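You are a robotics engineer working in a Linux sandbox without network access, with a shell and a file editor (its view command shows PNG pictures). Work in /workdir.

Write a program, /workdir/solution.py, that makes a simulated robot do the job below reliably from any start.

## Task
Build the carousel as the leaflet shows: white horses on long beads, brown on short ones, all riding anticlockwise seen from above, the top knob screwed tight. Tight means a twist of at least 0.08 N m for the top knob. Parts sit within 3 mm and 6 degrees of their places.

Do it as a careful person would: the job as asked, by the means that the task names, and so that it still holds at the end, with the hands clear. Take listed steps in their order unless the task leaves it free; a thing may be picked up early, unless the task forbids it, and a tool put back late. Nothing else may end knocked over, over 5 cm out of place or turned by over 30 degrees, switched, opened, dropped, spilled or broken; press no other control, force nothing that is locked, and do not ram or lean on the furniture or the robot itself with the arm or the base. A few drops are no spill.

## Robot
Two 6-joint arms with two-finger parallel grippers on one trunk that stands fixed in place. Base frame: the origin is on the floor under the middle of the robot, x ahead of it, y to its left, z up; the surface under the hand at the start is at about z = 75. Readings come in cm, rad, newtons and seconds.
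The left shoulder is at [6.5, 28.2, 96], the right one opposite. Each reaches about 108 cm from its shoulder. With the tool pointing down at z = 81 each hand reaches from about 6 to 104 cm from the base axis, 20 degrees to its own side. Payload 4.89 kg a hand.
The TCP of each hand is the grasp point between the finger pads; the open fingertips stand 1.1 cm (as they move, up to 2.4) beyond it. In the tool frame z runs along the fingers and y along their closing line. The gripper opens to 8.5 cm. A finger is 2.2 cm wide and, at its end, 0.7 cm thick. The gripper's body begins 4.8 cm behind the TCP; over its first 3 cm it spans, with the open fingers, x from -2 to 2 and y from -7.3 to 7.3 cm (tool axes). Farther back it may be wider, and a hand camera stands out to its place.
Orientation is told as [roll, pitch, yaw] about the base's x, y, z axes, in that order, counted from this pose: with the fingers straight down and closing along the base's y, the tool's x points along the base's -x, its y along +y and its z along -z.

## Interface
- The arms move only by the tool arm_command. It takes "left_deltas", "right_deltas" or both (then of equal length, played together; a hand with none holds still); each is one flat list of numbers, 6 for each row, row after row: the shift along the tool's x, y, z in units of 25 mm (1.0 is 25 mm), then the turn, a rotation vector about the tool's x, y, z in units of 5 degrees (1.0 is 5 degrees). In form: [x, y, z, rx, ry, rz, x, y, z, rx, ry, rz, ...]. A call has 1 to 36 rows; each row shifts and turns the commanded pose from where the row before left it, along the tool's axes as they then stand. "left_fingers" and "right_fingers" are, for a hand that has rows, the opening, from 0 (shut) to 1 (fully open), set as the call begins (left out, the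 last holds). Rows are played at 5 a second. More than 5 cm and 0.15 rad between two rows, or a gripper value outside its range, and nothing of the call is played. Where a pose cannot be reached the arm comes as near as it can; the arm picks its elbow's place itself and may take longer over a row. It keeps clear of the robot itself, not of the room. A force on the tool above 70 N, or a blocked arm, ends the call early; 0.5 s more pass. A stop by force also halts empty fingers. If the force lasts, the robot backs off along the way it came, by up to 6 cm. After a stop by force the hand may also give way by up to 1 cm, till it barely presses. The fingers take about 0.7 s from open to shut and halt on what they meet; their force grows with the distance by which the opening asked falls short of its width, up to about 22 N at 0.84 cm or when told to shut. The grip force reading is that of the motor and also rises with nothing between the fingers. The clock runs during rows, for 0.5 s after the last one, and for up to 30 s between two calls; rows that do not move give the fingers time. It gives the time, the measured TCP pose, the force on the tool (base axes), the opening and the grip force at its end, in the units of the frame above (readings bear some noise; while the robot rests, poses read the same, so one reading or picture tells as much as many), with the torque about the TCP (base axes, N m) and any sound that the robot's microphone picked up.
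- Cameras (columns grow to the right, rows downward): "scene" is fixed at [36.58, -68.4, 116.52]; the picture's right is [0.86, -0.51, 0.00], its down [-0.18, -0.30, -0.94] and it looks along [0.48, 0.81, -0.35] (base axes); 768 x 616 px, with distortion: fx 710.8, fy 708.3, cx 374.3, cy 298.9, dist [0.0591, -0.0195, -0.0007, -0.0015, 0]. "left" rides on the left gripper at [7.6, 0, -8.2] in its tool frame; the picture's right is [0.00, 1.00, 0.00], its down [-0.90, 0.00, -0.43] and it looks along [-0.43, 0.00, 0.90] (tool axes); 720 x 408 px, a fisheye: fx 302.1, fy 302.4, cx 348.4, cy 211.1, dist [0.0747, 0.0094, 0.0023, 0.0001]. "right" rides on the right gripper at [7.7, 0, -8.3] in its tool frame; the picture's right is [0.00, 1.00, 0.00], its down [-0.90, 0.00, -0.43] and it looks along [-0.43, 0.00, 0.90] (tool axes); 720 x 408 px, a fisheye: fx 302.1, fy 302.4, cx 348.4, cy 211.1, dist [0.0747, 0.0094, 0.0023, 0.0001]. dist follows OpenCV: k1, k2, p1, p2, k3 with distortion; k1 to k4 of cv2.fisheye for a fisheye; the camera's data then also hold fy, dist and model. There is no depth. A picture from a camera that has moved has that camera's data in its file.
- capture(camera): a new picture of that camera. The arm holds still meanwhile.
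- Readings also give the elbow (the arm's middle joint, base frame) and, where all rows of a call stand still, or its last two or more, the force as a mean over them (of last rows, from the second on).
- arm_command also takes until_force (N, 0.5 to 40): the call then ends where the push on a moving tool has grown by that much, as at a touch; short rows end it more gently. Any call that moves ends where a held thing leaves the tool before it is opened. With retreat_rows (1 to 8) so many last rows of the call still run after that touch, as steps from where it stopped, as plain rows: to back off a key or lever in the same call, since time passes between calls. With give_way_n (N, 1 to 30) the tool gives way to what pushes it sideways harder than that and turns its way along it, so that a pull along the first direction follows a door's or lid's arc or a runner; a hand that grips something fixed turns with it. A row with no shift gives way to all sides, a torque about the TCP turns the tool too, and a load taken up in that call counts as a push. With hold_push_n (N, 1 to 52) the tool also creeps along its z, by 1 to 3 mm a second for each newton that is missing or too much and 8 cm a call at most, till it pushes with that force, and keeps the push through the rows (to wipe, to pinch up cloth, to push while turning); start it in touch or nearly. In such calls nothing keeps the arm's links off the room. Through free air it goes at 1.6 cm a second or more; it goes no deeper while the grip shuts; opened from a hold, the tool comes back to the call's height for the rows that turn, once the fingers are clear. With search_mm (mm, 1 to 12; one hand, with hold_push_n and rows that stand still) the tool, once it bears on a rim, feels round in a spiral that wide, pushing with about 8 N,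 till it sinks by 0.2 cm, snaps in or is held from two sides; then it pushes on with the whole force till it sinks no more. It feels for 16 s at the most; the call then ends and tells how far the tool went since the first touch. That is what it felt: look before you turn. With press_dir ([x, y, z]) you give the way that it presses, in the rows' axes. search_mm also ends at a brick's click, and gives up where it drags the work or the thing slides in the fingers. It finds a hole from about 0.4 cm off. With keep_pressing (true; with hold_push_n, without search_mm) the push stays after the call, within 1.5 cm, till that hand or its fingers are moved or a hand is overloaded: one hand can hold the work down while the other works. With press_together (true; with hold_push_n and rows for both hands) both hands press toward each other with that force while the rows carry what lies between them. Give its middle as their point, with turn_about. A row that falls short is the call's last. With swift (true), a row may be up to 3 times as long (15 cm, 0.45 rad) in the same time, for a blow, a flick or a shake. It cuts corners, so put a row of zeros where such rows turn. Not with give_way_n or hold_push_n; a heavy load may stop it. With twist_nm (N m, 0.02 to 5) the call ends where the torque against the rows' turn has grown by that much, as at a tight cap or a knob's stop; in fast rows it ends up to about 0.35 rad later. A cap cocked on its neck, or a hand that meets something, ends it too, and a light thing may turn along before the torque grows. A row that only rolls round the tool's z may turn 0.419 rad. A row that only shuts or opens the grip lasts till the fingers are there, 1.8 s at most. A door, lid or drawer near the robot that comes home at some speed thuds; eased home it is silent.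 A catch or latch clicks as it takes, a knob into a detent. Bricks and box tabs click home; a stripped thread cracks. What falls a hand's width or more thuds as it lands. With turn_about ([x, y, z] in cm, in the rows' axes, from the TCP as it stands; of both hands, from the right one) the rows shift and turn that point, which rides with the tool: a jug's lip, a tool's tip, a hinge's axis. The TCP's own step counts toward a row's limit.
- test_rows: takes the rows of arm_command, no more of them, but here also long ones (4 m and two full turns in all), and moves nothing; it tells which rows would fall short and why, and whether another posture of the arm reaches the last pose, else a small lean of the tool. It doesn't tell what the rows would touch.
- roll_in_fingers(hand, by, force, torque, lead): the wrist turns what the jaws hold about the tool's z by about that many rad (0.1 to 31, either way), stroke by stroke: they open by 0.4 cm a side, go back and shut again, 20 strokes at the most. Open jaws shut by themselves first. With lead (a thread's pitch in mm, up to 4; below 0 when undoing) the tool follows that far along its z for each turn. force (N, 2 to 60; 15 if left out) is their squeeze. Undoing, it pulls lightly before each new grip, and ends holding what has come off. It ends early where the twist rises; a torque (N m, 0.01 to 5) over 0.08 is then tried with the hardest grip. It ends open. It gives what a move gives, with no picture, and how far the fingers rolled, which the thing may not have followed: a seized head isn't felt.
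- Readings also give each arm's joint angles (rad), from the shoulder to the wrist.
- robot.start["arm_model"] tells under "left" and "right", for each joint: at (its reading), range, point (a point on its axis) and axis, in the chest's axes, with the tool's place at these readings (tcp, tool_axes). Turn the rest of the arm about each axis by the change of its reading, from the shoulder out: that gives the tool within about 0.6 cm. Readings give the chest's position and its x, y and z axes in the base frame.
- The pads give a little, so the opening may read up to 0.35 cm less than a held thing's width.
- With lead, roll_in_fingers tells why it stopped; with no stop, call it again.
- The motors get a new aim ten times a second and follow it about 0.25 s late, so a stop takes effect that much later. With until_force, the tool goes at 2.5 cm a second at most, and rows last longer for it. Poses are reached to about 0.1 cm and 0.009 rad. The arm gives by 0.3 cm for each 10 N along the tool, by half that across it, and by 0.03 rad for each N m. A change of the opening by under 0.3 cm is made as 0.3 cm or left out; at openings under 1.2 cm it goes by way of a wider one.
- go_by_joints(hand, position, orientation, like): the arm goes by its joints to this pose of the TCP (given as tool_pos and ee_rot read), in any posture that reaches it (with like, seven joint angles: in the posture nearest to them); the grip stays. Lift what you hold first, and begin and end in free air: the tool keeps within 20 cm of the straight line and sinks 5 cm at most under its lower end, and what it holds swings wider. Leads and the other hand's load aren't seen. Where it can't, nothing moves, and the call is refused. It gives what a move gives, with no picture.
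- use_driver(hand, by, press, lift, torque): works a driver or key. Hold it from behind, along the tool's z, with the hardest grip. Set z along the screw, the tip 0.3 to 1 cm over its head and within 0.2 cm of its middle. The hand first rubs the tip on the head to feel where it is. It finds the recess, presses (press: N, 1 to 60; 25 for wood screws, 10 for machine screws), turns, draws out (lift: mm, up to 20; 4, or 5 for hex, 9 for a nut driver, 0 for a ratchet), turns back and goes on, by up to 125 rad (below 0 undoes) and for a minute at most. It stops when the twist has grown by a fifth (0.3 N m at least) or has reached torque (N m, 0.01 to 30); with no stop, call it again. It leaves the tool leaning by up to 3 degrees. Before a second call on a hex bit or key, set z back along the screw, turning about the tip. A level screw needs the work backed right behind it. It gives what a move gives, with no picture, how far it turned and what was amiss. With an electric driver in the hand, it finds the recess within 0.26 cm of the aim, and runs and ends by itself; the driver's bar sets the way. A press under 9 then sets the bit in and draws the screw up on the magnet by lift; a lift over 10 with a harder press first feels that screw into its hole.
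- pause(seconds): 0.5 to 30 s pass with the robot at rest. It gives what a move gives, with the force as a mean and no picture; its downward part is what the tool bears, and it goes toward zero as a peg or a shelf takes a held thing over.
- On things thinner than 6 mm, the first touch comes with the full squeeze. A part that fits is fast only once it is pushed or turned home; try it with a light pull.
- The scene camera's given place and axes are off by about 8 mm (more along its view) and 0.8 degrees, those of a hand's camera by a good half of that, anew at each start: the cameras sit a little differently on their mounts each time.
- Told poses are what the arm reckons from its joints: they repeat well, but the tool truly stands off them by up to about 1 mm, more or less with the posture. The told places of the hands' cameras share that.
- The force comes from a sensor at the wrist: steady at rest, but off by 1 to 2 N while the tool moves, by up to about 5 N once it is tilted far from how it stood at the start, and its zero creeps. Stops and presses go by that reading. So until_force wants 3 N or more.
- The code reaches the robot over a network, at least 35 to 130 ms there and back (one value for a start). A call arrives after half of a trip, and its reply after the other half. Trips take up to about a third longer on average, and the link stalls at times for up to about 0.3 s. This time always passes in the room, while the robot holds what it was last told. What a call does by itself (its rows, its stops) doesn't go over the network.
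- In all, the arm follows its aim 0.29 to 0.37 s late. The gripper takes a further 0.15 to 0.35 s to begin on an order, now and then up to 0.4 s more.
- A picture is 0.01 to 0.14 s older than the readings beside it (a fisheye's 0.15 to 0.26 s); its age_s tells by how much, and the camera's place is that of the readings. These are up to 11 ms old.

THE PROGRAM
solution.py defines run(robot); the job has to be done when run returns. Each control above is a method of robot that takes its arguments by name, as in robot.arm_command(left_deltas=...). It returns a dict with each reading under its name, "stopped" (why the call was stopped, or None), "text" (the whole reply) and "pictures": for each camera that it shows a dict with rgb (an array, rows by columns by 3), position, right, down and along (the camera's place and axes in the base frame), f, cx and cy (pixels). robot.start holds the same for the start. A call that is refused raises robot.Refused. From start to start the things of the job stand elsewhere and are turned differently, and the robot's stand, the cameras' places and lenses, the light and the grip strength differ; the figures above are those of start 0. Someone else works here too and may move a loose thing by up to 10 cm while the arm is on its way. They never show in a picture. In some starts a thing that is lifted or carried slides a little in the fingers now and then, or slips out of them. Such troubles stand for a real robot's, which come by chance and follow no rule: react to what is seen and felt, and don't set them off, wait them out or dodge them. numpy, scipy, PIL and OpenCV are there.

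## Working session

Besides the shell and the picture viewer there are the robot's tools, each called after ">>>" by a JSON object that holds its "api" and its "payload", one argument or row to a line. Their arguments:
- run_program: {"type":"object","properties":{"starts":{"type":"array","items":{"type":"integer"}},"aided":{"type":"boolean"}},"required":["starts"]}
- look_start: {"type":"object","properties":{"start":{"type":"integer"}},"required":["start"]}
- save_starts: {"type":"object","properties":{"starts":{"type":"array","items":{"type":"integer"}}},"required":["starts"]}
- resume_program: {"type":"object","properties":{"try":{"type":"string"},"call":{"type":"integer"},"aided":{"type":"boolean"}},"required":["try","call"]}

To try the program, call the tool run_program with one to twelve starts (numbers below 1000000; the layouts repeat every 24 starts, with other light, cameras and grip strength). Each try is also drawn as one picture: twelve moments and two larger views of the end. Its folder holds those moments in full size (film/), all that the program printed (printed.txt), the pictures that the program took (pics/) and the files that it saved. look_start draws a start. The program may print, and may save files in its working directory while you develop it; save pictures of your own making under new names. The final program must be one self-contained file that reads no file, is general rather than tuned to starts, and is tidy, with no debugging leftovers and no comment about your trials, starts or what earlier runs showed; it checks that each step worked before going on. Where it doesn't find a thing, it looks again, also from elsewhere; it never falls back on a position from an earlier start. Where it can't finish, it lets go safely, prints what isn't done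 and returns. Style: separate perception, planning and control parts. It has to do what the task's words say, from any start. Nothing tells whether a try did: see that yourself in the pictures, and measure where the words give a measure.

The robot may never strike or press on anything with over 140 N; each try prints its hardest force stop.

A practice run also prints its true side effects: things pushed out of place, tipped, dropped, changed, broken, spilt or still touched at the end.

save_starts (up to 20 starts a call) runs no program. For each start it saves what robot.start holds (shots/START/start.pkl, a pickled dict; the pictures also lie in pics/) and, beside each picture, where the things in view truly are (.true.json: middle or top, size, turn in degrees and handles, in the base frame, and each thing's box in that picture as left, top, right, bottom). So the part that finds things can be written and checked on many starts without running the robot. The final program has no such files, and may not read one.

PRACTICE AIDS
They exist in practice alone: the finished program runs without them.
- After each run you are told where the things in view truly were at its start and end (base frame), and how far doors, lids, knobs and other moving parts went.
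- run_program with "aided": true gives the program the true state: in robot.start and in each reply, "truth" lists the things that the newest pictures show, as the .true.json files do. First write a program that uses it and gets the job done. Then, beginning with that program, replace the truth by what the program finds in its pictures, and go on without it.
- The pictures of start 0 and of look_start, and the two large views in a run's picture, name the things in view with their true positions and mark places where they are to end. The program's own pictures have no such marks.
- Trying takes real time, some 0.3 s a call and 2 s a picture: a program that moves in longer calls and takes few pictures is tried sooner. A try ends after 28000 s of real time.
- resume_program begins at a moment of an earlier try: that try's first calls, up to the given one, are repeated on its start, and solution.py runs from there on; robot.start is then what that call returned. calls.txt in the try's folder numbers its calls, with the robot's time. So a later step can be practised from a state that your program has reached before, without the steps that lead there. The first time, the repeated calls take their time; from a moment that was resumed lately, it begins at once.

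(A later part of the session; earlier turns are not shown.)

```bash
cd /workdir; cat src/30_camera.py src/35_fit.py
```

```text
# =============================================================================
# PERCEPTION: pictures, the camera's mount and colours
# =============================================================================

LENS_RADIUS = 365
WORK_AREA = np.stack(np.meshgrid(np.arange(64, 97, 0.7), np.arange(-36, 37, 0.7), [BOARD_TOP]), -1).reshape(-1, 3)
COLOURS = {  # ranges of hue (degrees), saturation and brightness
    "blue": ((112, 134), (0.5, 9), (-9, 9)),
    "teal": ((148, 166), (0.65, 9), (-9, 9)),
    "purple": ((30, 56), (0.3, 9), (-9, 9)),
    "red": ((-39, -25), (0.7, 9), (-9, 9)),
    "brown": ((-58, -46), (0.45, 1.0), (-9, -0.35)),
    "wood": ((-72, -58), (0.3, 0.75), (-0.65, 9)),
    "gold": ((-78, -63), (0.7, 9), (-9, 9)),
    "yellow": ((-87, -79), (1.0, 9), (-9, 9)),
    "white": ((-90, -50), (0.095, 0.2), (-0.3, 9)),
    "steel": ((-180, 180), (0.001, 0.3), (-9, 9)),
}


class View:
    """A picture of a hand's fisheye camera, with the pose of the hand that took it."""

    def __init__(self, picture, tool, opening, mount=np.eye(4)):
        self.rgb, self.tool, self.opening = np.asarray(picture["rgb"]), tool, opening
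        self.focal, self.centre = np.array([picture["f"], picture["fy"]]), np.array([picture["cx"], picture["cy"]])
        self.lens = np.r_[1.0, picture["dist"][:4]]
        axes = Rotation.from_matrix(np.stack([picture["right"], picture["down"], picture["along"]], 1))
        self.told = frame(picture["position"], axes.as_matrix())
        self.camera = self.told @ mount
        self.gripper = gripper_balls(opening)
        self.gripper = self.gripper[self.gripper[:, 0] < 2.5]
        self.shades = {}

    @property
    def eye(self):
        return origin(self.camera)

    def bent(self, angle):
        return angle * np.polynomial.polynomial.polyval(angle ** 2, self.lens)

    def project(self, points):
        local = (points - self.eye) @ self.camera[:3, :3]
        across = np.hypot(local[..., 0], local[..., 1]) + 1e-9
        scale = self.bent(np.arctan2(across, local[..., 2])) / across
        return self.centre + self.focal * local[..., :2] * scale[..., None]

    def local_rays(self, pixels):
        flat = (pixels - self.centre) / self.focal
        angles = np.linspace(0, 1.6, 2000)
        angle = np.interp(np.linalg.norm(flat, axis=-1), self.bent(angles), angles)[..., None]
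        return np.concatenate([unit(flat) * np.sin(angle), np.cos(angle)], -1)

    def in_frame(self, pixels):
        inside = ((pixels > 1) & (pixels < np.array(self.rgb.shape[1::-1]) - 2)).all(-1)
        return inside & (np.linalg.norm(pixels - self.centre, axis=-1) < LENS_RADIUS)

    def behind_fingers(self, points):
        """Which of the points (n, 3) the hand hides."""
        centres = apply(self.tool, self.gripper[:, :3]) - self.eye
        reach = np.linalg.norm(points - self.eye, axis=1)[:, None]
        along = np.minimum(unit(points - self.eye) @ centres.T, reach)
        gaps = (centres ** 2).sum(1) - 2 * along * (unit(points - self.eye) @ centres.T) + along ** 2
        return (gaps < self.gripper[:, 3] ** 2).any(1)

    def clear(self):
        """Mask of the pixels that show the room and not the hand or the lens's rim."""
        pixels = np.stack(np.meshgrid(np.arange(self.rgb.shape[1]), np.arange(self.rgb.shape[0])), -1)
        mask = self.in_frame(pixels).astype(np.uint8)
        centres = apply(self.tool, self.gripper[:, :3])
        sizes = 1.15 * self.focal[0] * self.gripper[:, 3] / np.linalg.norm(centres - self.eye, axis=1)
        for (u, v), size in zip(np.clip(self.project(centres), -2000, 2000), sizes):
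            cv2.circle(mask, (int(u), int(v)), int(size + 1), 0, -1)
        return mask

    def lookup(self, points):
        """Flat indices of the pixels nearest to points, and which of them are in clear view."""
        pixels = np.clip(self.project(points) + 0.5, 0, np.array(self.rgb.shape[1::-1]) - 1).astype(np.int32)
        index = pixels[..., 1] * self.rgb.shape[1] + pixels[..., 0]
        return index, self.clear.ravel()[index] > 0

    def tints(self):
        """Brightness, red-green and blue-yellow of each pixel, as log ratios to the board's colour."""
        logs = np.log(cv2.GaussianBlur(self.rgb.astype(np.float32), (0, 0), 0.8) + 12)
        tints = logs @ np.array([[1 / 3, 1, -0.5], [1 / 3, -1, -0.5], [1 / 3, 0, 1]], np.float32)
        index, seen = self.lookup(WORK_AREA)
        values = tints.reshape(-1, 3)[index[seen]] if seen.sum() > 50 else tints[self.clear > 0]
        trials = values[::len(values) // 200 + 1]
        near = (np.abs(trials[:, None] - values[None, ::4]) < (0.25, 0.05, 0.05)).all(2)
        greyness = np.exp(-np.maximum(0, -0.25 - trials[:, 2]) * 5 - np.maximum(0, -0.1 - trials[:, 1]) * 20)
        return tints - np.median(values[::4][near[np.argmax(near.sum(1) * greyness)]], axis=0)

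    def shade(self, colour):
        """How well each pixel matches a colour, from 0 to 1."""
        if colour == "striped":
            return np.maximum(self.shade("red"), self.shade("white"))
        if colour not in self.shades:
            brightness, a, b = np.moveaxis(self.tints, -1, 0)
            saturation = np.hypot(a, b) + 1e-3
            hues, saturations, brightnesses = COLOURS[colour]
            ramps = ((np.degrees(np.arctan2(b, a)), hues, 2.5 + 1.5 / saturation),
                     (np.log(saturation), np.log(saturations, dtype=np.float32), 0.45), (brightness, brightnesses, 0.25))
            self.shades[colour] = np.prod([np.clip(1 + np.minimum(value - low, high - value) / soft, 0, 1)
                                           for value, (low, high), soft in ramps], 0)
        return self.shades[colour]

    def slopes(self):
        smooth = cv2.GaussianBlur(self.rgb.astype(np.float32), (0, 0), 0.6)
        return cv2.Scharr(smooth, -1, 1, 0, scale=1 / 32), cv2.Scharr(smooth, -1, 0, 1, scale=1 / 32)


def find_mount(views):
    """How a camera truly sits against its told pose, from features matched between its pictures."""
    features = []
    for view in views:
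        grey = cv2.createCLAHE(2.0, (6, 4)).apply(cv2.cvtColor(view.rgb, cv2.COLOR_RGB2GRAY))
        sift = cv2.SIFT_create(1500, contrastThreshold=0.02, enable_precise_upscale=True)
        points, marks = sift.detectAndCompute(grey, cv2.erode(view.clear, np.ones((25, 25), np.uint8)))
        features.append((view.local_rays(np.array([p.pt for p in points])), np.sqrt(marks / marks.sum(1, keepdims=True))))
    pairs, rays = [], []
    for i, j in itertools.combinations(range(len(views)), 2):
        likeness = features[i][1] @ features[j][1].T
        best, ranked = likeness.argmax(1), np.sort(likeness, 1)
        good = (likeness.argmax(0)[best] == np.arange(len(best))) & (1 - ranked[:, -1] < 0.7 * (1 - ranked[:, -2]))
        pairs += [(i, j)] * good.sum()
        rays += list(zip(features[i][0][good], features[j][0][best[good]]))
    pairs, rays, told = np.array(pairs), np.array(rays), np.array([view.told for view in views])

    def mount(x):
        return frame(x[:3], rotation_of(x[3:]))

    def misses(x):
        cameras = (told @ mount(x))[pairs]
        lines = np.einsum("nkij,nkj->nki", cameras[..., :3, :3], rays)
        normals = np.cross((origin(cameras[:, 1]) - origin(cameras[:, 0]))[:, None], lines)
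        return views[0].focal[0] * (normals[:, 0] * lines[:, 1]).sum(1) / np.sqrt((normals ** 2).sum((1, 2)))

    x, usual = np.zeros(6), np.repeat([1.0, 0.02], 3)
    for scale, cut in ((3, 15), (1, 4), (0.4, 2)):
        kept = np.abs(misses(x)) < cut
        x = least_squares(lambda x: np.r_[misses(x)[kept], 0.4 * x / usual], x, loss="cauchy", f_scale=scale, x_scale=usual).x
    return mount(x)
# =============================================================================
# PERCEPTION: fitting a part's shape to the edges in pictures
# =============================================================================

RANDOM = np.random.default_rng(0)


def pierced(solids, pose, eye, points, near, far, depth):
    """Which rays from eye through points go deeper than depth into a solid, between near and far beyond the points."""
    points, eye = apply(inverse(pose), points), apply(inverse(pose), [eye])
    rays = unit(points - eye) + 1e-9
    hit = np.zeros(len(points), bool)
    for solid in solids:
        ends = np.sort([(solid.low - points) / rays, (solid.high - points) / rays], axis=0)
        first, last = np.maximum(ends[0].max(1), near), np.minimum(ends[1].min(1), far)
        rows = np.nonzero((first < last) & ~hit)[0]
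        if len(rows):
            steps = np.linspace(first[rows], last[rows], 3 + min(int((last - first)[rows].max() / 0.12), 60), axis=1)
            hit[rows] = (solid.distance(points[rows, None] + steps[..., None] * rays[rows, None]) < -depth).any(1)
    return hit


def unhidden(view, thing, points, others):
    """Which points of a thing are in the picture, with neither the hand nor another thing before them."""
    seen = view.in_frame(view.project(points)) & ~view.behind_fingers(points)
    for other in others:
        lines = np.array([thing.middle, other.middle]) - view.eye
        cones = np.arcsin(np.minimum(1.0, (thing.kind.radius, other.kind.radius) / np.linalg.norm(lines, axis=1)))
        if other is not thing and seen.any() and (angle_between(*lines) < cones.sum() or cones.max() > 1.5):
            reach = np.linalg.norm(points[seen] - view.eye, axis=1)
            seen[seen] = ~pierced(other.kind.solids, other.pose, view.eye, points[seen], -reach, -0.3, -0.03)
    return seen


@dataclass
class Trace:
    """Places on a part's edges as one view shows them, each with the nearby edges of the picture."""
    pixels: np.ndarray
    normals: np.ndarray
    outer: np.ndarray       # on the outline against another colour
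    levers: np.ndarray      # pixels along the normal for each unit of the pose's six freedoms
    offsets: np.ndarray     # of the picture's edges along the normal
    weights: np.ndarray


def visible_edges(view, thing, others):
    """Points, tangents and outward directions of the edges in view; their colours, and which are outlines."""
    eye = apply(inverse(thing.pose), [view.eye])[0]
    spacing = 3.5 * np.linalg.norm(eye - thing.kind.middle) / view.focal[0]
    parts = [solid.edges(eye, spacing) for solid in thing.kind.solids]
    colours = np.repeat([solid.colour for solid in thing.kind.solids], [len(part) for part in parts])
    edges = np.concatenate(parts)
    points, tangents, outward = apply(thing.pose, edges[:, 0]), *(unit(edges[:, i]) @ thing.pose[:3, :3].T for i in (1, 2))
    across = np.cross(tangents, unit(points - view.eye))
    seen = (np.linalg.norm(across, axis=1) > 0.3) & unhidden(view, thing, points, others)
    across = unit(across) * np.sign((across * outward).sum(1))[:, None]
    seen[seen] = ~pierced(thing.kind.solids, thing.pose, view.eye, points[seen], -99, -0.1, 0.035)
    outer = seen.copy()
    for colour in set(colours):
        alike, rows = [s for s in thing.kind.solids if s.colour == colour], np.nonzero(seen & (colours == colour))[0]
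        beside = edges[rows, 0] + 0.2 * unit(edges[rows, 2])
        seen[rows] = np.min([solid.distance(beside) for solid in alike], 0) > 0.16
        close, far = (pierced(alike, thing.pose, view.eye, points[rows] + gap * across[rows], -99, 99, 0.0)
                      for gap in (0.035, 0.7 * spacing))
        outer[rows] = ~far
        seen[rows] &= far | ~close
    return points[seen], across[seen], colours[seen], outer[seen]


def trace(view, thing, others, pivot, spread, wide):
    points, across, colours, outer = visible_edges(view, thing, others)
    if len(points) < 4:
        return None
    pixels = view.project(points)
    rates = (view.project(points[:, None] + 0.01 * np.eye(3)) - pixels[:, None]) / 0.01
    tangents = unit(np.einsum("ni,nij->nj", np.cross(across, points - view.eye), rates))
    normals = tangents[:, ::-1] * (1, -1)
    normals *= np.sign(np.einsum("ni,nij,nj->n", across, rates, normals))[:, None]
    pull = np.einsum("nij,nj->ni", rates, normals)
    levers = np.c_[pull @ pivot[:3, :3], np.cross(points - origin(pivot), pull) @ pivot[:3, :3]] * spread

    reach = int(np.clip(2.7 * np.linalg.norm(levers, axis=1).max() * wide, 3, 50)) + 3
    steps = np.arange(-reach, reach + 0.1, 0.5)
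    spots = (pixels[:, None] + steps[:, None] * normals[:, None]).astype(np.float32)
    slopes = np.stack([cv2.remap(image, spots, None, cv2.INTER_CUBIC) for image in view.slopes], -1)
    steep, askew = (((slopes * way[:, None, None]).sum(-1) ** 2).sum(-1) for way in (normals, tangents))
    slope = np.sqrt(steep)
    shade = np.zeros_like(slope)
    for colour in set(colours):
        shade[colours == colour] = cv2.remap(view.shade(colour), spots[colours == colour], None, cv2.INTER_LINEAR)
    inside = np.maximum(np.roll(shade, 3, 1), np.roll(shade, 6, 1))
    outside = np.minimum(np.roll(shade, -4, 1), np.roll(shade, -7, 1))
    fitting = np.where(outer[:, None], (0.12 + 0.88 * inside) * (1 - 0.6 * outside), 0.05 + 0.45 * np.maximum(inside, outside))
    before, after = np.roll(slope, 1, 1), np.roll(slope, -1, 1)
    peak = (slope > before) & (slope >= after) & (np.abs(steps) <= reach - 3)
    weights = peak * fitting * steep / (steep + 25) * np.clip(1.2 - 2 * askew / (steep + 1), 0, 1)
    offsets = steps + 0.25 * (after - before) / np.maximum(2 * slope - before - after, 1e-6)
    best = np.argsort(-weights, 1)[:, :6]
    return Trace(pixels, normals, outer, levers, np.take_along_axis(offsets, best, 1), np.take_along_axis(weights, best, 1))


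def best_shift(traces, start, wide):
    """The change of pose, in units of its spread, that lays the traces best on the picture's edges."""
    levers, offsets, weights = (np.concatenate([getattr(t, name) for t in traces]) for name in ("levers", "offsets", "weights"))
    worth = min(1.0, 80 / len(levers))

    def matches(shifts, blur, rows=slice(None)):
        return weights[rows] * np.exp(-0.5 * ((offsets[rows] - ((shifts - start) @ levers[rows].T)[..., None]) / blur) ** 2)

    def scores(shifts, blur, rows=slice(None)):
        return matches(shifts, blur, rows).max(2).mean(1) * len(levers) * worth - 0.5 * (shifts ** 2).sum(1)

    blur, shifts = 1.3, start[None]
    if wide:
        blur = max(1.3, 0.3 * np.median(np.linalg.norm(levers, axis=1)))
        trials = 1.2 * RANDOM.normal(size=(900, 6)) * np.abs(levers).any(0)
        shifts = np.vstack([start, trials[np.argsort(-scores(trials, blur, slice(None, None, len(levers) // 200 + 1)))[:12]]])
    for blur in np.geomspace(blur, 0.7, 10):
        shares = matches(shifts, blur)
        shares *= worth / blur ** 2 / (0.35 + shares.sum(2, keepdims=True))
        stiffness = np.einsum("sn,ni,nj->sij", shares.sum(2), levers, levers, optimize=True) + np.eye(6)
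        pull = (shares * (offsets + (levers @ start)[:, None])).sum(2) @ levers
        shifts = np.linalg.solve(stiffness, pull[..., None])[..., 0]
    best = np.argmax(scores(shifts, 0.9))
    return shifts[best], np.linalg.inv(stiffness[best])


@dataclass
class Fit:
    pose: np.ndarray
    support: float = 0.0    # share of the part's visible edges that the pictures bear out
    seen: float = 0.0       # how much of its edges is in view
    doubt: np.ndarray = None  # DEV

    def __str__(self):  # DEV
        return f"[sup {self.support:.2f} n {self.seen:.0f}]"  # DEV


def fit(thing, views, others, pivot, spread):
    """The pose near the thing's own that suits the views; spread is its freedom along and about the pivot's axes."""
    trial, shift = Thing(thing.kind, thing.pose), np.zeros(6)
    others = [other for other in others if other is not thing]
    for wide in (True, False, False):
        traces = [t for t in (trace(view, trial, others, pivot, spread, wide) for view in views) if t]
        if not traces:
            return Fit(thing.pose)
        last, (shift, doubt) = shift, best_shift(traces, shift, wide)
        trial.pose = pivot @ frame((shift * spread)[:3], rotation_of((shift * spread)[3:])) @ inverse(pivot) @ thing.pose
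        if not wide and max(np.abs(t.levers @ (shift - last)).max() for t in traces) < 0.7:
            break
    outer = np.concatenate([t.outer for t in traces])
    misses = np.concatenate([t.offsets - (t.levers @ (shift - last))[:, None] for t in traces])
    strengths = np.minimum(1.0, np.concatenate([t.weights for t in traces]) / np.where(outer, 0.5, 0.25)[:, None])
    hits, counts = (strengths * np.exp(-(misses / 1.3) ** 4)).max(1), np.where(outer, 1.0, 0.5)
    return Fit(trial.pose, hits @ counts / (counts.sum() + 2), counts.sum(), np.sqrt(np.diag(doubt)) * spread)
```

```bash
cd /workdir; cat src/40_find.py src/45_close.py src/60_control.py
```

```text
# =============================================================================
# PERCEPTION: finding parts anywhere on the table
# =============================================================================

HULL_CELL = 0.3
HULL_HEIGHTS = np.array([0.25, 0.6, 0.95, 1.3, 1.8, 2.3, 2.8, 3.3, 3.9, 4.5, 5.1])
TABLE_AREA = (np.array([-27.0, -50.0]), np.array([21.0, 50.0]))
BASE_AREA = (np.array([-20.0, -28.0]), np.array([20.0, 28.0]))
ON_GROUND = np.array([0.3, 0.3, 0.02, 0.005, 0.005, 0.08])
PROPPED = np.array([0.35, 0.35, 0.25, 0.1, 0.1, 0.12])


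class Hull:
    """A grid of cells over the ground, and how far the views agree that each has a colour."""

    def __init__(self, world, views, area):
        spans = [np.arange(low, high, HULL_CELL) for low, high in zip(*area)]
        self.ground = apply(world.board, np.stack(np.meshgrid(*spans, [0.0], indexing="ij"), -1)[:, :, 0])
        self.ground[..., 2] = world.ground(self.ground)
        leaflet = world.of(LEAFLET, loose=False)[0]
        self.open = leaflet.distance(self.ground) > 0.3
        cells = self.ground + HULL_HEIGHTS[:, None, None, None] * UP
        self.views, self.lookups = views, [view.lookup(cells) for view in views]
        self.witnesses = np.sum([seen for _, seen in self.lookups], 0, np.float32) + 0.6

    def candidates(self, kind, count):
        """For the places where the part's shape fills its colour best: a score and the likeliest poses."""
        full = (sum(view.shade(kind.colour).ravel()[index] * seen for view, (index, seen) in zip(self.views, self.lookups))
                / self.witnesses) ** 2
        span = np.arange(-int(kind.radius / HULL_CELL) - 3, int(kind.radius / HULL_CELL) + 4) * HULL_CELL
        cells = np.stack(np.meshgrid(HULL_HEIGHTS, span, span, indexing="ij"), -1)[..., [1, 2, 0]]
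        poses, scores = kind.resting(np.radians(15)), []
        for pose in poses:
            local = apply(inverse(pose), cells)
            depth = np.min([solid.distance(local) for solid in kind.solids if solid.colour == kind.colour], 0)
            inside, shell = depth < 0.03, (depth > 0.4) & (depth < 0.9)
            kernel = (inside / inside.sum() - shell / shell.sum()).astype(np.float32)
            scores.append(sum(cv2.filter2D(layer, -1, k, borderType=cv2.BORDER_CONSTANT) for layer, k in zip(full, kernel) if k.any()))
        scores = np.array(scores)
        best, found = scores.max(0) * self.open, []
        for _ in range(count):
            i, j = np.unravel_index(best.argmax(), best.shape)
            if best[i, j] < 0.04:
                break
            near = np.s_[max(0, i - 4):i + 5, max(0, j - 4):j + 5]
            local = scores[:, near[0], near[1]].reshape(len(poses), -1)
            options = shifted(poses, self.ground[near].reshape(-1, 3)[local.argmax(1)])[np.argsort(-local.max(1))]
            likely = options[:(local.max(1) > 0.7 * best[i, j]).sum()]
            standing = options[options[:, 2, 2] > 0.9][:1]
            found.append((best[i, j], np.concatenate([standing, likely]) if kind.radius < 2.5 else likely))
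            best[np.linalg.norm(self.ground - self.ground[i, j], axis=2) < max(1.5, 0.6 * kind.radius)] = 0
        return found


def unlike(kind, poses, most):
    """The first few poses that differ clearly from one another."""
    kept = []
    for pose in poses:
        if len(kept) < most and all(kind.turn_between(pose, other) > (0.2 if kind is DECK else 0.6) for other in kept):
            kept.append(pose)
    return kept


def best_views(views, thing, count=5):
    """The nearest views that have a thing in their clear part."""
    showing = [view for view in views if view.lookup(thing.middle[None])[1][0]]
    return sorted(showing, key=lambda view: np.linalg.norm(view.eye - thing.middle))[:count]


def levelled(world, thing):
    """The resting pose next to a thing's pose, or None if it is propped up."""
    poses = thing.kind.resting(np.pi / 2)
    down = poses[np.argmax(poses[:, 2, :3] @ thing.pose[2, :3])]
    rotation = thing.pose[:3, :3]
    top = down[2, :3] if thing.upright or not thing.kind.round else unit(thing.pose[2, :3] * (1, 1, 0))
    middle = thing.middle * (1, 1, 0) + UP * (world.ground(thing.middle[None])[0] + apply(down, [thing.kind.middle])[0, 2])
    if angle_between(rotation @ top, UP) > 0.04 + 0.2 / thing.kind.radius or abs(middle[2] - thing.middle[2]) > 0.35:
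        return None
    rotation = swing_between(rotation @ top, UP) @ rotation
    return frame(middle - rotation @ thing.kind.middle, rotation)


def measure_loose(world, thing, views):
    """Fit a part that stands, lies or leans near its pose."""
    views = best_views(views, thing)
    result = fit(thing, views, world.things, frame(thing.middle), PROPPED)
    level = levelled(world, Thing(thing.kind, result.pose))
    if level is not None:
        result = fit(Thing(thing.kind, level), views, [t for t in world.things if t is not thing], frame(thing.middle), ON_GROUND)
    return result


def is_taken(world, thing):
    """Whether other things already fill a good share of this one's place."""
    cells = np.stack(np.meshgrid(*np.linspace(thing.kind.low, thing.kind.high, 9).T), -1).reshape(-1, 3)
    cells = apply(thing.pose, cells[thing.kind.distance(cells) < 0.05])
    return (np.min([other.distance(cells) for other in world.things], 0) < -0.1).mean() > 0.12


def best_fit(fits, good):
    """The best of some fits, which are only worked out until a good one turns up."""
    best = None
    for result in fits:
        best = result if best is None or result.support > best.support + 0.02 else best
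        if best.support > good:
            break
    return best


def find_parts(world, views):
    """Replace what the world knows of the loose parts by what the views show."""
    world.things = [thing for thing in world.things if not thing.loose]
    hull = Hull(world, views, TABLE_AREA)
    for kind in LOOSE_KINDS:
        lacking, doubtful = kind.count - len(world.of(kind, loose=False)), []
        for score, poses in hull.candidates(kind, kind.count + 4) if lacking else ():
            things = [Thing(kind, pose) for pose in unlike(kind, poses, 6 if kind is DECK else 4)]
            if len(world.of(kind)) < lacking and not is_taken(world, things[0]):
                result = best_fit((measure_loose(world, thing, views) for thing in things), good=0.7)
                thing, trust = Thing(kind, result.pose), result.support * min(1.0, result.seen / 100)
                log("   cand", kind.name, round(float(score), 2), round(float(result.support), 2), result.seen, thing.middle, round(float(thing.pose[2, 2]), 2))  # DEV
                if trust > 0.62 and not is_taken(world, thing):
                    world.things.append(thing)
                elif trust > 0.38:
                    doubtful.append((trust + score, thing))
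        for _, thing in sorted(doubtful, key=lambda entry: -entry[0]):
            if len(world.of(kind)) < lacking and not is_taken(world, thing):
                world.things.append(thing)


def find_board(views):
    """A world that holds the base and the board's fixtures, or None if the base isn't seen."""
    guess = World(frame((85.0, 0.0, BOARD_TOP)))
    for _, poses in Hull(guess, views, BASE_AREA).candidates(BASE, 2):
        base = Thing(BASE, poses[0])
        result = fit(base, best_views(views, base, 8), [], base.pose, np.array([0.4, 0.4, 0, 0, 0, 0]))
        if result.support > 0.35:
            return World(result.pose)
    return None
# =============================================================================
# PERCEPTION: close looks with the working hand's camera
# =============================================================================

TRUSTED = 0.33


def examine(world, thing, view):
    """A loose part's pose from close by, or None if it isn't where it was."""
    others = [other for other in world.things if other is not thing]
    poses = [thing.pose]
    if thing.kind is SHORT_BEAD:
        foot = thing.middle * (1, 1, 0) + UP * world.ground(thing.middle[None])[0]
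        poses = unlike(thing.kind, [thing.pose, *shifted(thing.kind.resting(np.pi / 4), foot)], 5)
    spread = ON_GROUND * (1, 1, 1, 1, 1, max(1.0, 5 / thing.kind.radius) if not thing.upright else 1)
    result = best_fit((fit(Thing(thing.kind, pose), [view], others, frame(thing.middle), spread) for pose in poses), good=0.7)
    log("   examine", thing.kind.name, result, Thing(thing.kind, result.pose).middle - thing.middle)  # DEV
    return result.pose if result.support > TRUSTED + 0.07 else None


def strayed(world, view, near):
    """The loose parts round a point that are in plain view but no longer at their places."""
    gone = []
    for thing in world.things:
        if thing.loose and 0.1 < np.linalg.norm(thing.middle - near) < 18 + thing.kind.radius:
            result = fit(thing, [view], world.things, frame(thing.middle), ON_GROUND)
            log("   near", thing.kind.name, result) if result.support < 0.45 else None  # DEV
            if result.seen > 25 and result.support < 0.22:
                gone.append(thing)
    return gone


def measure_held(view, kind, pinch, in_hand):
    """A held part's pose in the tool's frame, or None if it isn't in the fingers."""
    thing = Thing(kind, view.tool @ in_hand)
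    pivot = frame(apply(thing.pose, [pinch.centre])[0], view.tool[:3, :3])
    turn = np.clip(0.008 * kind.radius, 0.012, 0.035)
    steady = np.array([0.15, 0.08 if kind.round else 0.2, 0.15, turn, turn, turn])
    result = fit(thing, [view], [], pivot, steady)
    log("   held", kind.name, result, origin(inverse(thing.pose) @ result.pose), np.degrees(rotation_vector((inverse(thing.pose) @ result.pose)[:3, :3])))  # DEV
    if result.support < 0.62:
        slid = [Thing(kind, shifted(turned(thing.pose, origin(pivot), about(axis(pivot, 1), swing)), -drop * UP))
                for drop in (0.2, 0.9) for swing in (0, -0.2, 0.2, -0.4, 0.4)]
        other = best_fit((fit(trial, [view], [], pivot, np.array([0.3, 0.1, 0.3, 0.04, 0.1, 0.04])) for trial in slid), good=0.75)
        log("   slid?", other, origin(inverse(thing.pose) @ other.pose), np.degrees(rotation_vector((inverse(thing.pose) @ other.pose)[:3, :3])))  # DEV
        result = other if other.support > result.support + 0.12 else result
    return inverse(view.tool) @ result.pose if result.support > TRUSTED - 0.08 else None


def measure_spindle(world, view):
    """The top of the spindle, or None. The world's carousel follows what is seen."""
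    top = world.centre + SPINDLE_TOP * UP
    guide = (world.of(CANOPY, loose=False) or [world.base])[0]
    result = fit(guide, [view], world.things, frame(top), np.array([0.2, 0.2, 0.03, 0.005, 0.005, 0]))
    log("   spindle", result, apply(result.pose @ inverse(guide.pose), [top])[0])  # DEV
    if result.support < TRUSTED:
        return None
    seen = apply(result.pose @ inverse(guide.pose), [top])[0]
    world.move_carousel(seen - top)
    return seen


def measure_deck(world, view, doubt=0.05):
    """The deck's pose, or None. The world's carousel follows what is seen."""
    deck = world.deck
    result = fit(deck, [view], world.things, deck.pose, np.array([0.2, 0.2, 0.04, 0.006, 0.006, doubt]))
    log("   deck", result, origin(result.pose), np.degrees(bearing(axis(inverse(deck.pose) @ result.pose, 0))))  # DEV
    if result.support < TRUSTED:
        return None
    world.move_carousel(origin(result.pose) - origin(deck.pose), bearing(axis(inverse(deck.pose) @ result.pose, 0)))
    return result.pose


def measure_pole(world, view, socket):
    """The top of a pole, which has some play in its socket, or None."""
    pole = Thing(POLE, world.seat(POLE, socket))
    others = [thing for thing in world.things if thing is not world.stacks[socket][0]]
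    result = fit(pole, [view], others, frame(origin(pole.pose) + 0.7 * UP), np.array([0.04, 0.04, 0.02, 0.025, 0.025, 0]))
    log("   pole", result, apply(result.pose, [POLE.height * UP])[0], "lean", result.pose[:2, 2] * 10)  # DEV
    return apply(result.pose, [POLE.height * UP])[0] if result.support > TRUSTED - 0.08 else None


def measure_entry(world, view, kind, socket):
    """The point where a part is to meet the spindle, its socket or its pole, or None."""
    if socket is None:
        return measure_spindle(world, view)
    deck = measure_deck(world, view)
    if kind is POLE:
        return None if deck is None else apply(deck @ SOCKETS[socket], [SOCKET_TOP * UP])[0]
    return measure_pole(world, view, socket)


def measure_seated(world, view, thing):
    """The fit of a part that should be home."""
    turn = 0.1 if thing.kind.period else 0.0
    result = fit(thing, [view], world.things, frame(thing.middle), np.array([0.15, 0.15, 0.12, 0.02, 0.02, turn]))
    log("   seated", thing.kind.name, result, origin(result.pose) - origin(thing.pose), np.degrees(rotation_vector(result.pose[:3, :3] @ thing.pose[:3, :3].T)))  # DEV
    return result
# =============================================================================
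# CONTROL: one arm's moves
# =============================================================================

class Trouble(Exception):
    """A step did not go as planned."""


class Hand:
    """Drives one arm and keeps the pose and the opening that it was last told."""

    def __init__(self, robot, side):
        self.robot, self.side, self.reading = robot, side, robot.start
        self.aim, self.opening = self.pose, self.width

    def read(self, name):
        return self.reading[f"{self.side}_{name}"]

    @property
    def pose(self):
        return frame(self.read("tool_pos"), Rotation.from_euler("xyz", self.read("ee_rot")).as_matrix() @ TOOL_DOWN)

    @property
    def width(self):
        return self.read("grip_width")

    def follow(self, poses, opening=None, **options):
        """Play the poses as rows; tells why the arm stopped early, or None."""
        poses = np.concatenate([[self.aim], poses])
        steps = inverse(poses[:-1]) @ poses[1:]
        rows = np.c_[origin(steps) / 2.5, np.degrees(rotation_vector(steps[:, :3, :3])) / 5]
        if opening is not None:
            self.opening = opening
            options[f"{self.side}_fingers"] = float(np.clip(opening / FULL_OPENING, 0, 1))
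        for first in range(0, len(rows), 36):
            self.reading = self.robot.arm_command(**{f"{self.side}_deltas": rows[first:first + 36].ravel().tolist()}, **options)
            if self.reading["stopped"]:
                break
        strayed = np.linalg.norm(origin(self.pose) - origin(poses[-1])) > 0.5
        self.aim = self.pose if self.reading["stopped"] or strayed or "hold_push_n" in options else poses[-1]
        return self.reading["stopped"]

    def move(self, goal, step=3.0, **options):
        return self.follow(straight(self.aim, goal, step), **options)

    def set_opening(self, opening):
        self.follow([self.aim] * 2, opening)

    def rest(self, seconds=0.5):
        self.reading = self.robot.pause(seconds=seconds)
```

```bash
cd /workdir; cat dev/aid.py dev/p1.py dev/e10.py dev/fake.py dev/data.py tr.py
```

```text
import builtins, pickle, time
np.set_printoptions(precision=2,suppress=True,linewidth=170)
def log(*a):
    with open('log.txt','a') as f: builtins.print(*a,file=f)
NAMES={'carousel deck':DECK,'carousel horse':WHITE_HORSE,'carousel pole':POLE,'centre column':COLUMN,'long bead':LONG_BEAD,'short bead':SHORT_BEAD,'striped canopy':CANOPY,'top knob':KNOB}
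def true_things(T):
    if isinstance(T,dict): T=T['things']
    out=[]
    for t in T:
        k=NAMES.get(t['name'])
        if k is None: continue
        R=about(UP,np.radians(t['yaw']+45.*(k is DECK)))
        if t['tilt']>45: R=R@about((1,0,0) if not k.round else (0,1,0),np.pi/2)
        th=Thing(k,frame(np.array(t['centre'])-R@k.middle,R)); th.t=t
        if t['tilt']<3 and abs(th.pose[2,3]-t['foot_top_z'][0])<.12: th.pose[2,3]=t['foot_top_z'][0]
        if not any(o.kind is k and np.linalg.norm(o.middle-th.middle)<.5 for o in out): out.append(th)
    return out
def true_world(T,base=None):
    th=true_things(T)
    if base is None:
        p=[t.middle for t in th if t.kind is POLE]; base=(p[0][0]+11,max(q[1] for q in p)-25)
    w=World(frame((base[0],base[1],BOARD_TOP))); w.things+=th
    return w
def show(h,tag=''):
    L=h.reading; x=[l for l in L['text'].split('\n') if not l.startswith(('left','right','clock','chest','truth','stopped')) and l.strip()]
    log(tag,h.side[0],'t',L['clock'],h.read('tool_pos'),'err',origin(h.pose)-origin(h.aim),'F',h.read('force'),h.read('torque'),'w',h.width,(L['stopped'] or '')[:90],' | '.join(x)[:300])
def snap(h,name,cam=None,names=(),near=None):
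    cam=cam or h.side
    h.rest(); r=h.robot.capture(camera=cam); d=dict(r['pictures'][cam]); d['cam']=cam; L=h.reading
    d['tool']={s:(L[s+'_tool_pos'],L[s+'_ee_rot'],L[s+'_grip_width'],L[s+'_joint angles']) for s in SIDES}
    d['truth']=T=r.get('truth') or []; pickle.dump(d,open(name+'.pkl','wb'))
    if isinstance(T,dict): T=T['things']
    show(h,name)
    for t in T:
        if any(n in t['name'] for n in names) and (near is None or np.linalg.norm((np.array(t['centre'])-near)[:2])<7): log('   T',t['name'],t['centre'],t['yaw'],t['tilt'],t['foot_top_z'])
    return T
def spun(position,z=None):
    return frame(position,about(UP,AZIMUTHS))
def angles(tool):
    y=tool[:3,1]; az=bearing(np.cross(y,UP))+np.pi; a=np.array([np.cos(az),np.sin(az),0])
    if tool[:3,0]@a*np.abs(tool[2,2])<0: az+=np.pi; a=-a
    return int(round(np.degrees(wrap(az)))),int(round(np.degrees(np.arctan2(tool[:3,2]@a,-tool[2,2]))))
def plan_pair(w,thing,seats,rise,wanted=None,sides=SIDES):
    best=None; seen={}
    for g in find_grasps(w,thing,wanted):
        if g.side not in sides: continue
        ih=inverse(g.tool)@thing.pose
        key=(g.side,id(g.pinch),round(ih[2,2],2),round(ih[0,2],2)) if thing.kind.round else id(g)
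        if key not in seen: seen[key]=find_drops(w,g.side,thing,ih,g.pinch.width,seats,rise)
        for d in seen[key]:
            rot=d.tool@inverse(g.tool)
            q=np.abs(joints_for(g.side,d.tool)[0]-joints_for(g.side,g.tool)[0]).max()
            c=g.cost+d.cost+0.2*q
            if best is None or c<best[0]: best=(c,g,d)
    return best
from data import *
def colours(w,s):
    import json
    return w
def sim(s):
    w=true_world(truth(s)); H=w.of(WHITE_HORSE)
    import json
    pics=pickle.load(open(f'/workdir/shots/{s}/start.pkl','rb'))['pictures']
    sc=[]
    for t in H:
        p=pics['scene']; L=(apply(t.pose,[(1.7,0,3.2),(-1.6,0,2.8),(1,0,2.5)])-p['position'])@np.array([p['right'],p['down'],p['along']]).T
        u=(L[:,:2]/L[:,2:]*p['f']+(p['cx'],p['cy'])).astype(int); u=np.clip(u,0,(767,615)); sc.append(np.median(p['rgb'][u[:,1],u[:,0],2]))
    for i in np.argsort(sc)[:2]: H[i].kind=BROWN_HORSE
    for t in w.things:
        if t.loose and t.kind in(LONG_BEAD,SHORT_BEAD) and not t.upright:
            t.pose=turned(t.pose,t.middle,about(UP,np.pi/2)); t.pose=shifted(t.pose,UP*(75.9-t.middle[2]))
    return w
def move(w,plan,seats,rise,prices=0.):
    g=plan.grasp; th=plan.thing; ih=inverse(g.tool)@th.pose
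    a=PARK[g.side]; r1=find_route(w,g.side,a,shifted(g.tool,g.way),gripper_balls(g.opening))
    D=find_drops(w,g.side,th,ih,g.pinch.width,seats,rise,prices); d=min(D,key=lambda d:d.cost+.15*joint_travel(g.side,g.tool,d.tool))
    balls=np.vstack([gripper_balls(g.pinch.width),load_balls(th.kind,ih)]); hov=shifted(d.tool,UP*rise)
    if np.ndim(prices)==0:
        so=[p for p in standoffs(hov,th.kind) if clearances(w,g.side,p[None],balls,[th]).min()>.15]
    else: so=[hov]
    r2=find_route(w,g.side,shifted(g.tool,UP*2.6),so[0],balls,[th]) if so else None
    th.pose=d.part
    r3=find_route(w,g.side,shifted(d.tool,d.way),a,gripper_balls(d.opening))
    return '%s%s>%s %.1f'%(g.side[0],angles(g.tool),angles(d.tool),plan.cost)+('' if so else ' NOSTANDOFF')+''.join(' NOROUTE%d'%i for i,r in enumerate((r1,r2,r3)) if r is None)
PARK={s:frame((52,34*g,108),tool_rotation(-0.5*g,0.5)) for s,g in SIDES.items()}
def put(w,kind,socket,out):
    for k in range(6):
        plan=plan_mating(w,kind,socket)
        if plan: break
        plan=plan_staging(w,w.of(kind)) if kind not in(POLE,DECK,CANOPY) and k<3 else None; tag='STAGE'
        if plan is None:
            for n in neighbours(w,w.of(kind)):
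                plan=plan_staging(w,[n]); tag='CLEAR'
                if plan: break
        if plan is None: out.append('FAIL '+kind.name); return False
        se,pr=spare_places(w,plan.thing); out.append(f'{tag} {plan.thing.kind.name} '+move(w,plan,se,2.,pr))
    else: out.append('LOOP '+kind.name); return False
    left=plan.turn
    while abs(left)>.05:
        r=plan_drag(w,left)
        if r is None: out.append('NODRAG'); return False
        out.append('drag%s %d'%(r[0].side[0],np.degrees(r[1]))); w.move_carousel(turn=r[1]); left-=r[1]
    out.append(kind.name[:2]+kind.name.split()[-1][0]+' '+move(w,plan,*seats_for(w,kind,socket))); w.mount(plan.thing,socket); return True
def build(s):
    w=sim(s); out=['under:'+t.kind.name for t in under_deck(w)]; t0=time.time()
    ok=put(w,DECK,None,out) and put(w,COLUMN,None,out)
    for level in range(3):
        for i in range(4):
            if not ok: break
            k=min((k for k in range(4) if len(w.stacks[k])==level),key=lambda k:abs(turn_to_front(w,k,np.pi)))
            ok=put(w,STACKS[k][level],k,out)
    ok=ok and put(w,CANOPY,None,out) and put(w,KNOB,None,out)
    st=plan_strokes(w,96.7)
    print('==',s,'OK' if ok else 'BAD','%.0fs'%(time.time()-t0),st[0],np.degrees(st[1:]),' | '.join(o for o in out if len(sys.argv)>2 or any(c.isupper() for c in o) or 'under' in o or (o[0]!='d' or o[1]=='e') and float(o.split()[-1])>6.5),'drags',sum(o.startswith('drag') for o in out),flush=True)
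if __name__=='__main__':
  for s in map(int,sys.argv[1].split(',')): build(s)
SURVEY=[((68,22,106),170,0),((76,24,101),80,0),((74,28,101),-22,25),((88,24,100),-25,40),((82,7,101),-38,40)]
def sp(side,p,az,tilt):
    g=SIDES[side]; return frame(np.array(p)*(1,g,1),tool_rotation(np.radians(az)*g,np.radians(tilt)))
def run(robot):
    H={s:Hand(robot,s) for s in SIDES}
    for s,h in H.items(): h.follow(swinging(s,h.aim,sp(s,(58,34,108),170,0)))
    for s,h in H.items():
        for i,p in enumerate(SURVEY):
            h.follow(swinging(s,h.aim,sp(s,*p))); snap(h,s[0].upper()+str(i))
        h.follow(swinging(s,h.aim,sp(s,(56,34,108),-28,28)))
"""kinematic stand-in for a dry run"""
import sys,pickle,json; sys.path[:0]=['/workdir/dev','/workdir']
import numpy as np
from tr import truth
import solution as S
class Fake:
    def __init__(s,i):
        s.start=pickle.load(open(f'/workdir/shots/{i}/start.pkl','rb')); s.r=dict(s.start); s.r['text']=''; s.r['stopped']=None; s.T=truth(i)
        s.P={h:S.Hand(s,h).pose for h in S.SIDES}
    def arm_command(s,**k):
        for h in S.SIDES:
            for r in np.reshape(k.get(h+'_deltas',[]),(-1,6)):
                assert np.linalg.norm(r[:3])*2.5<=5 and np.radians(np.linalg.norm(r[3:])*5)<=.15,r
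                s.P[h]=s.P[h]@S.frame(r[:3]*2.5,S.rotation_of(np.radians(r[3:]*5)))
            s.r[h+'_tool_pos']=list(s.P[h][:3,3]); s.r[h+'_ee_rot']=list(S.Rotation.from_matrix(s.P[h][:3,:3]@S.TOOL_DOWN).as_euler('xyz'))
            if h+'_fingers' in k: s.r[h+'_grip_width']=max(1,k[h+'_fingers']*8.5)
        return dict(s.r)
    def pause(s,**k): return dict(s.r)
    def capture(s,camera): return dict(pictures=s.start['pictures'],truth=s.T)
if __name__=='__main__':
    import os; f=Fake(int(sys.argv[1])); os.makedirs('/tmp/dry',exist_ok=True); os.chdir('/tmp/dry'); os.system('rm -f log.txt')
    import tr; S.nearest=lambda T,k,p:S.Thing(k,S.frame(p-k.middle))
    S.run(f)
import sys,os,pickle,time,glob; sys.path[:0]=['/workdir/dev','/workdir']
from lib import *
import lib
exec(open('/workdir/dev/aid.py').read())
lib.log=lambda *a:None
def _sample(v,im,p):
    i,ok=v.lookup(p); return im.reshape(-1,*im.shape[2:])[i],ok
View.sample=_sample
from tr import truth
def load(run,name,mount=np.eye(4)):
    p=pickle.load(open(f'/workdir/runs/{run}/{name}.pkl','rb')); t=p['tool'][p['cam']]
    v=View(p,frame(t[0],Rotation.from_euler('xyz',t[1]).as_matrix()@TOOL_DOWN),t[2],mount); v.cam=p['cam']; v.truth=p.get('truth'); v.name=run+'/'+name
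    return v
def survey(run):
    n=7 if run[:3] in('004','005') else 5; names={'left':[f'L{i}' for i in range(n)],'right':[f'R{i}' for i in range(n)]}
    f=f'/workdir/runs/{run}/mount.pkl'
    if not os.path.exists(f): pickle.dump({s:find_mount([load(run,n) for n in names[s]]) for s in SIDES},open(f,'wb'))
    m=pickle.load(open(f,'rb'))
    return [load(run,n,m[s]) for s in SIDES for n in names[s]],m
def loadm(run,name,m):
    v=load(run,name); v.camera=v.told@m[v.cam]; return v
def full_truth(s,V):
    w=true_world(truth(s%24))
    for t in w.things:
        if t.kind is WHITE_HORSE:
            vals=[v.sample(v.tints[...,0],apply(t.pose,[(1.7,0,3.2),(-1.6,0,2.8)])) for v in V]
            if np.median(np.concatenate([a[b] for a,b in vals]))<0: t.kind=BROWN_HORSE
    return w
def labelled(v,w,n=400,rng=np.random.default_rng(0)):
    """ray-cast labels for random pixels near things"""
    out=[]
    for t in w.things:
        if t.kind in (LEAFLET,PEG) or (t.loose and not t.upright) or getattr(t,'t',{}).get('tilt',0)>4: continue
        pts=apply(t.pose,rng.uniform(t.kind.low-1,t.kind.high+1,(n,3)))
        val,ok=v.sample(v.tints,pts); pts=pts[ok]; val=val[ok]
        if len(pts)<10: continue
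        d=unit(pts-v.eye); ts=np.arange(2,np.linalg.norm(pts-v.eye,axis=1).max()+6,.12); P=v.eye+d[:,None]*ts[:,None]
        first=np.full(len(pts),1e9); lab=np.array(['?']*len(pts),'U8'); close=np.zeros(len(pts),int); deep=np.zeros(len(pts),bool)
        for o in w.things:
            m=np.linalg.norm(P-o.middle,axis=2)<o.kind.radius+.5
            if not m.any(): continue
            L=apply(inverse(o.pose),P[m]); cols={}
            for s in o.kind.solids:
                D=np.full(m.shape,9.); D[m]=s.distance(L); cols[s.colour]=np.minimum(cols.get(s.colour,9),D)
            for c,D in cols.items():
                close+=D.min(1)<(.3 if o.upright and o.kind is not LEAFLET else 2.5); hit=np.where((D<0).any(1),(D<0).argmax(1),1e9); b=hit<first
                first[b]=hit[b]; lab[b]=(c if o.kind not in(KNOB,) else 'knob') if o.upright and o.kind is not LEAFLET else '?'; deep[b]=D.min(1)[b]<-.17
        g=v.eye+d*((75.5-v.eye[2])/d[:,2])[:,None]; off=w.off_board(g); loc=g-w.centre
        lab[(close==0)&(off<-.7)]='board'; lab[(close==0)&(off>.9)&(g[:,0]>w.centre[0]-26)&(d[:,2]<0)]='table'
        lab[(lab=='board')&(loc[:,0]<-20.5)&(abs(loc[:,1])<8)]='label'
        k=(lab!='?')&(deep|(close==0))
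        out+=list(zip(lab[k],val[k]))
    return out
def overlay(v,things,others=(),size=520,pad=14,box=None,ticks=False):
    tr=[trace(v,t,[o for o in others if o is not t and np.linalg.norm(o.middle-t.middle)>.5],np.eye(4),np.ones(6)*.01,False) for t in things]; tr=[t for t in tr if t]
    P=np.vstack([t.pixels for t in tr]) if tr else v.project(np.array([t.middle for t in things]))
    c=(P.min(0)+P.max(0))/2; h=(P.max(0)-P.min(0)).max()/2+pad
    if box is not None: c,h=np.array(box[:2],float),box[2]
    k=size/(2*h); M=np.array([[k,0,size/2-k*c[0]],[0,k,size/2-k*c[1]]])
    im=cv2.warpAffine(v.rgb[:,:,::-1],M,(size,size),flags=cv2.INTER_CUBIC)
    for t in tr:
        for p,n,o,off,w in zip(t.pixels,t.normals,t.outer,t.offsets,t.weights):
            q=M@np.r_[p,1]; good=(w*(np.abs(off)<1.3)).max()>(.3 if o else .12)
            cv2.circle(im,tuple(int(x*8) for x in q),10,((0,255,0) if good else (0,0,255)) if o else ((255,255,0) if good else (255,0,255)),-1,cv2.LINE_AA,3)
    return im
def sheet(ims,cols,name='a'):
    ims=list(ims)
    while len(ims)%cols: ims.append(ims[0]*0)
    cv2.imwrite(f'/workdir/v/{name}.png',np.vstack([np.hstack(ims[i:i+cols]) for i in range(0,len(ims),cols)]))
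def label(im,s):
    for i,l in enumerate(s.split('\n')):
        cv2.putText(im,l,(4,15+15*i),0,.45,(0,0,0),3,cv2.LINE_AA); cv2.putText(im,l,(4,15+15*i),0,.45,(255,255,255),1,cv2.LINE_AA)
    return im
def diff(a,b,kind):
    r=np.degrees(rotation_vector(a[:3,:3]@b[:3,:3].T))
    return 10*(apply(a,[kind.middle])[0]-apply(b,[kind.middle])[0]),r
import json,sys,pickle
def truth(i):
    out=[]
    for c in ['scene','right','left']:
        for t in json.load(open(f'/workdir/shots/{i}/pics/000_{c}.true.json'))['things']:
            if not any(o['name']==t['name'] and o['centre']==t['centre'] for o in out): out.append(t)
    return sorted(out,key=lambda t:t['name'])
if __name__=='__main__':
  for i in range(24):
    d=pickle.load(open(f'/workdir/shots/{i}/start.pkl','rb'))
    T=truth(i)
    print('==',i,len(T),d['left_tool_pos'],d['right_tool_pos'],d['chest position'],d['pictures']['scene']['position'])
    s=''
    for t in T:
        n=t['name'].split()
        n=n[1][:4] if n[1]!='bead' else n[0][0]+'b'
        s+=f" {n}({t['centre'][0]},{t['centre'][1]},{t['centre'][2]}"+(f",y{t['yaw']:.0f}" if n in('hors','cano') or t['tilt'] else '')+(f",T{t['tilt']}" if t['tilt'] else '')+')'
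        ex=set(t)-{'name','centre','size','yaw','tilt','foot_top_z','box'}
        if ex: s+=str({k:t[k] for k in ex})
    print(s)
```

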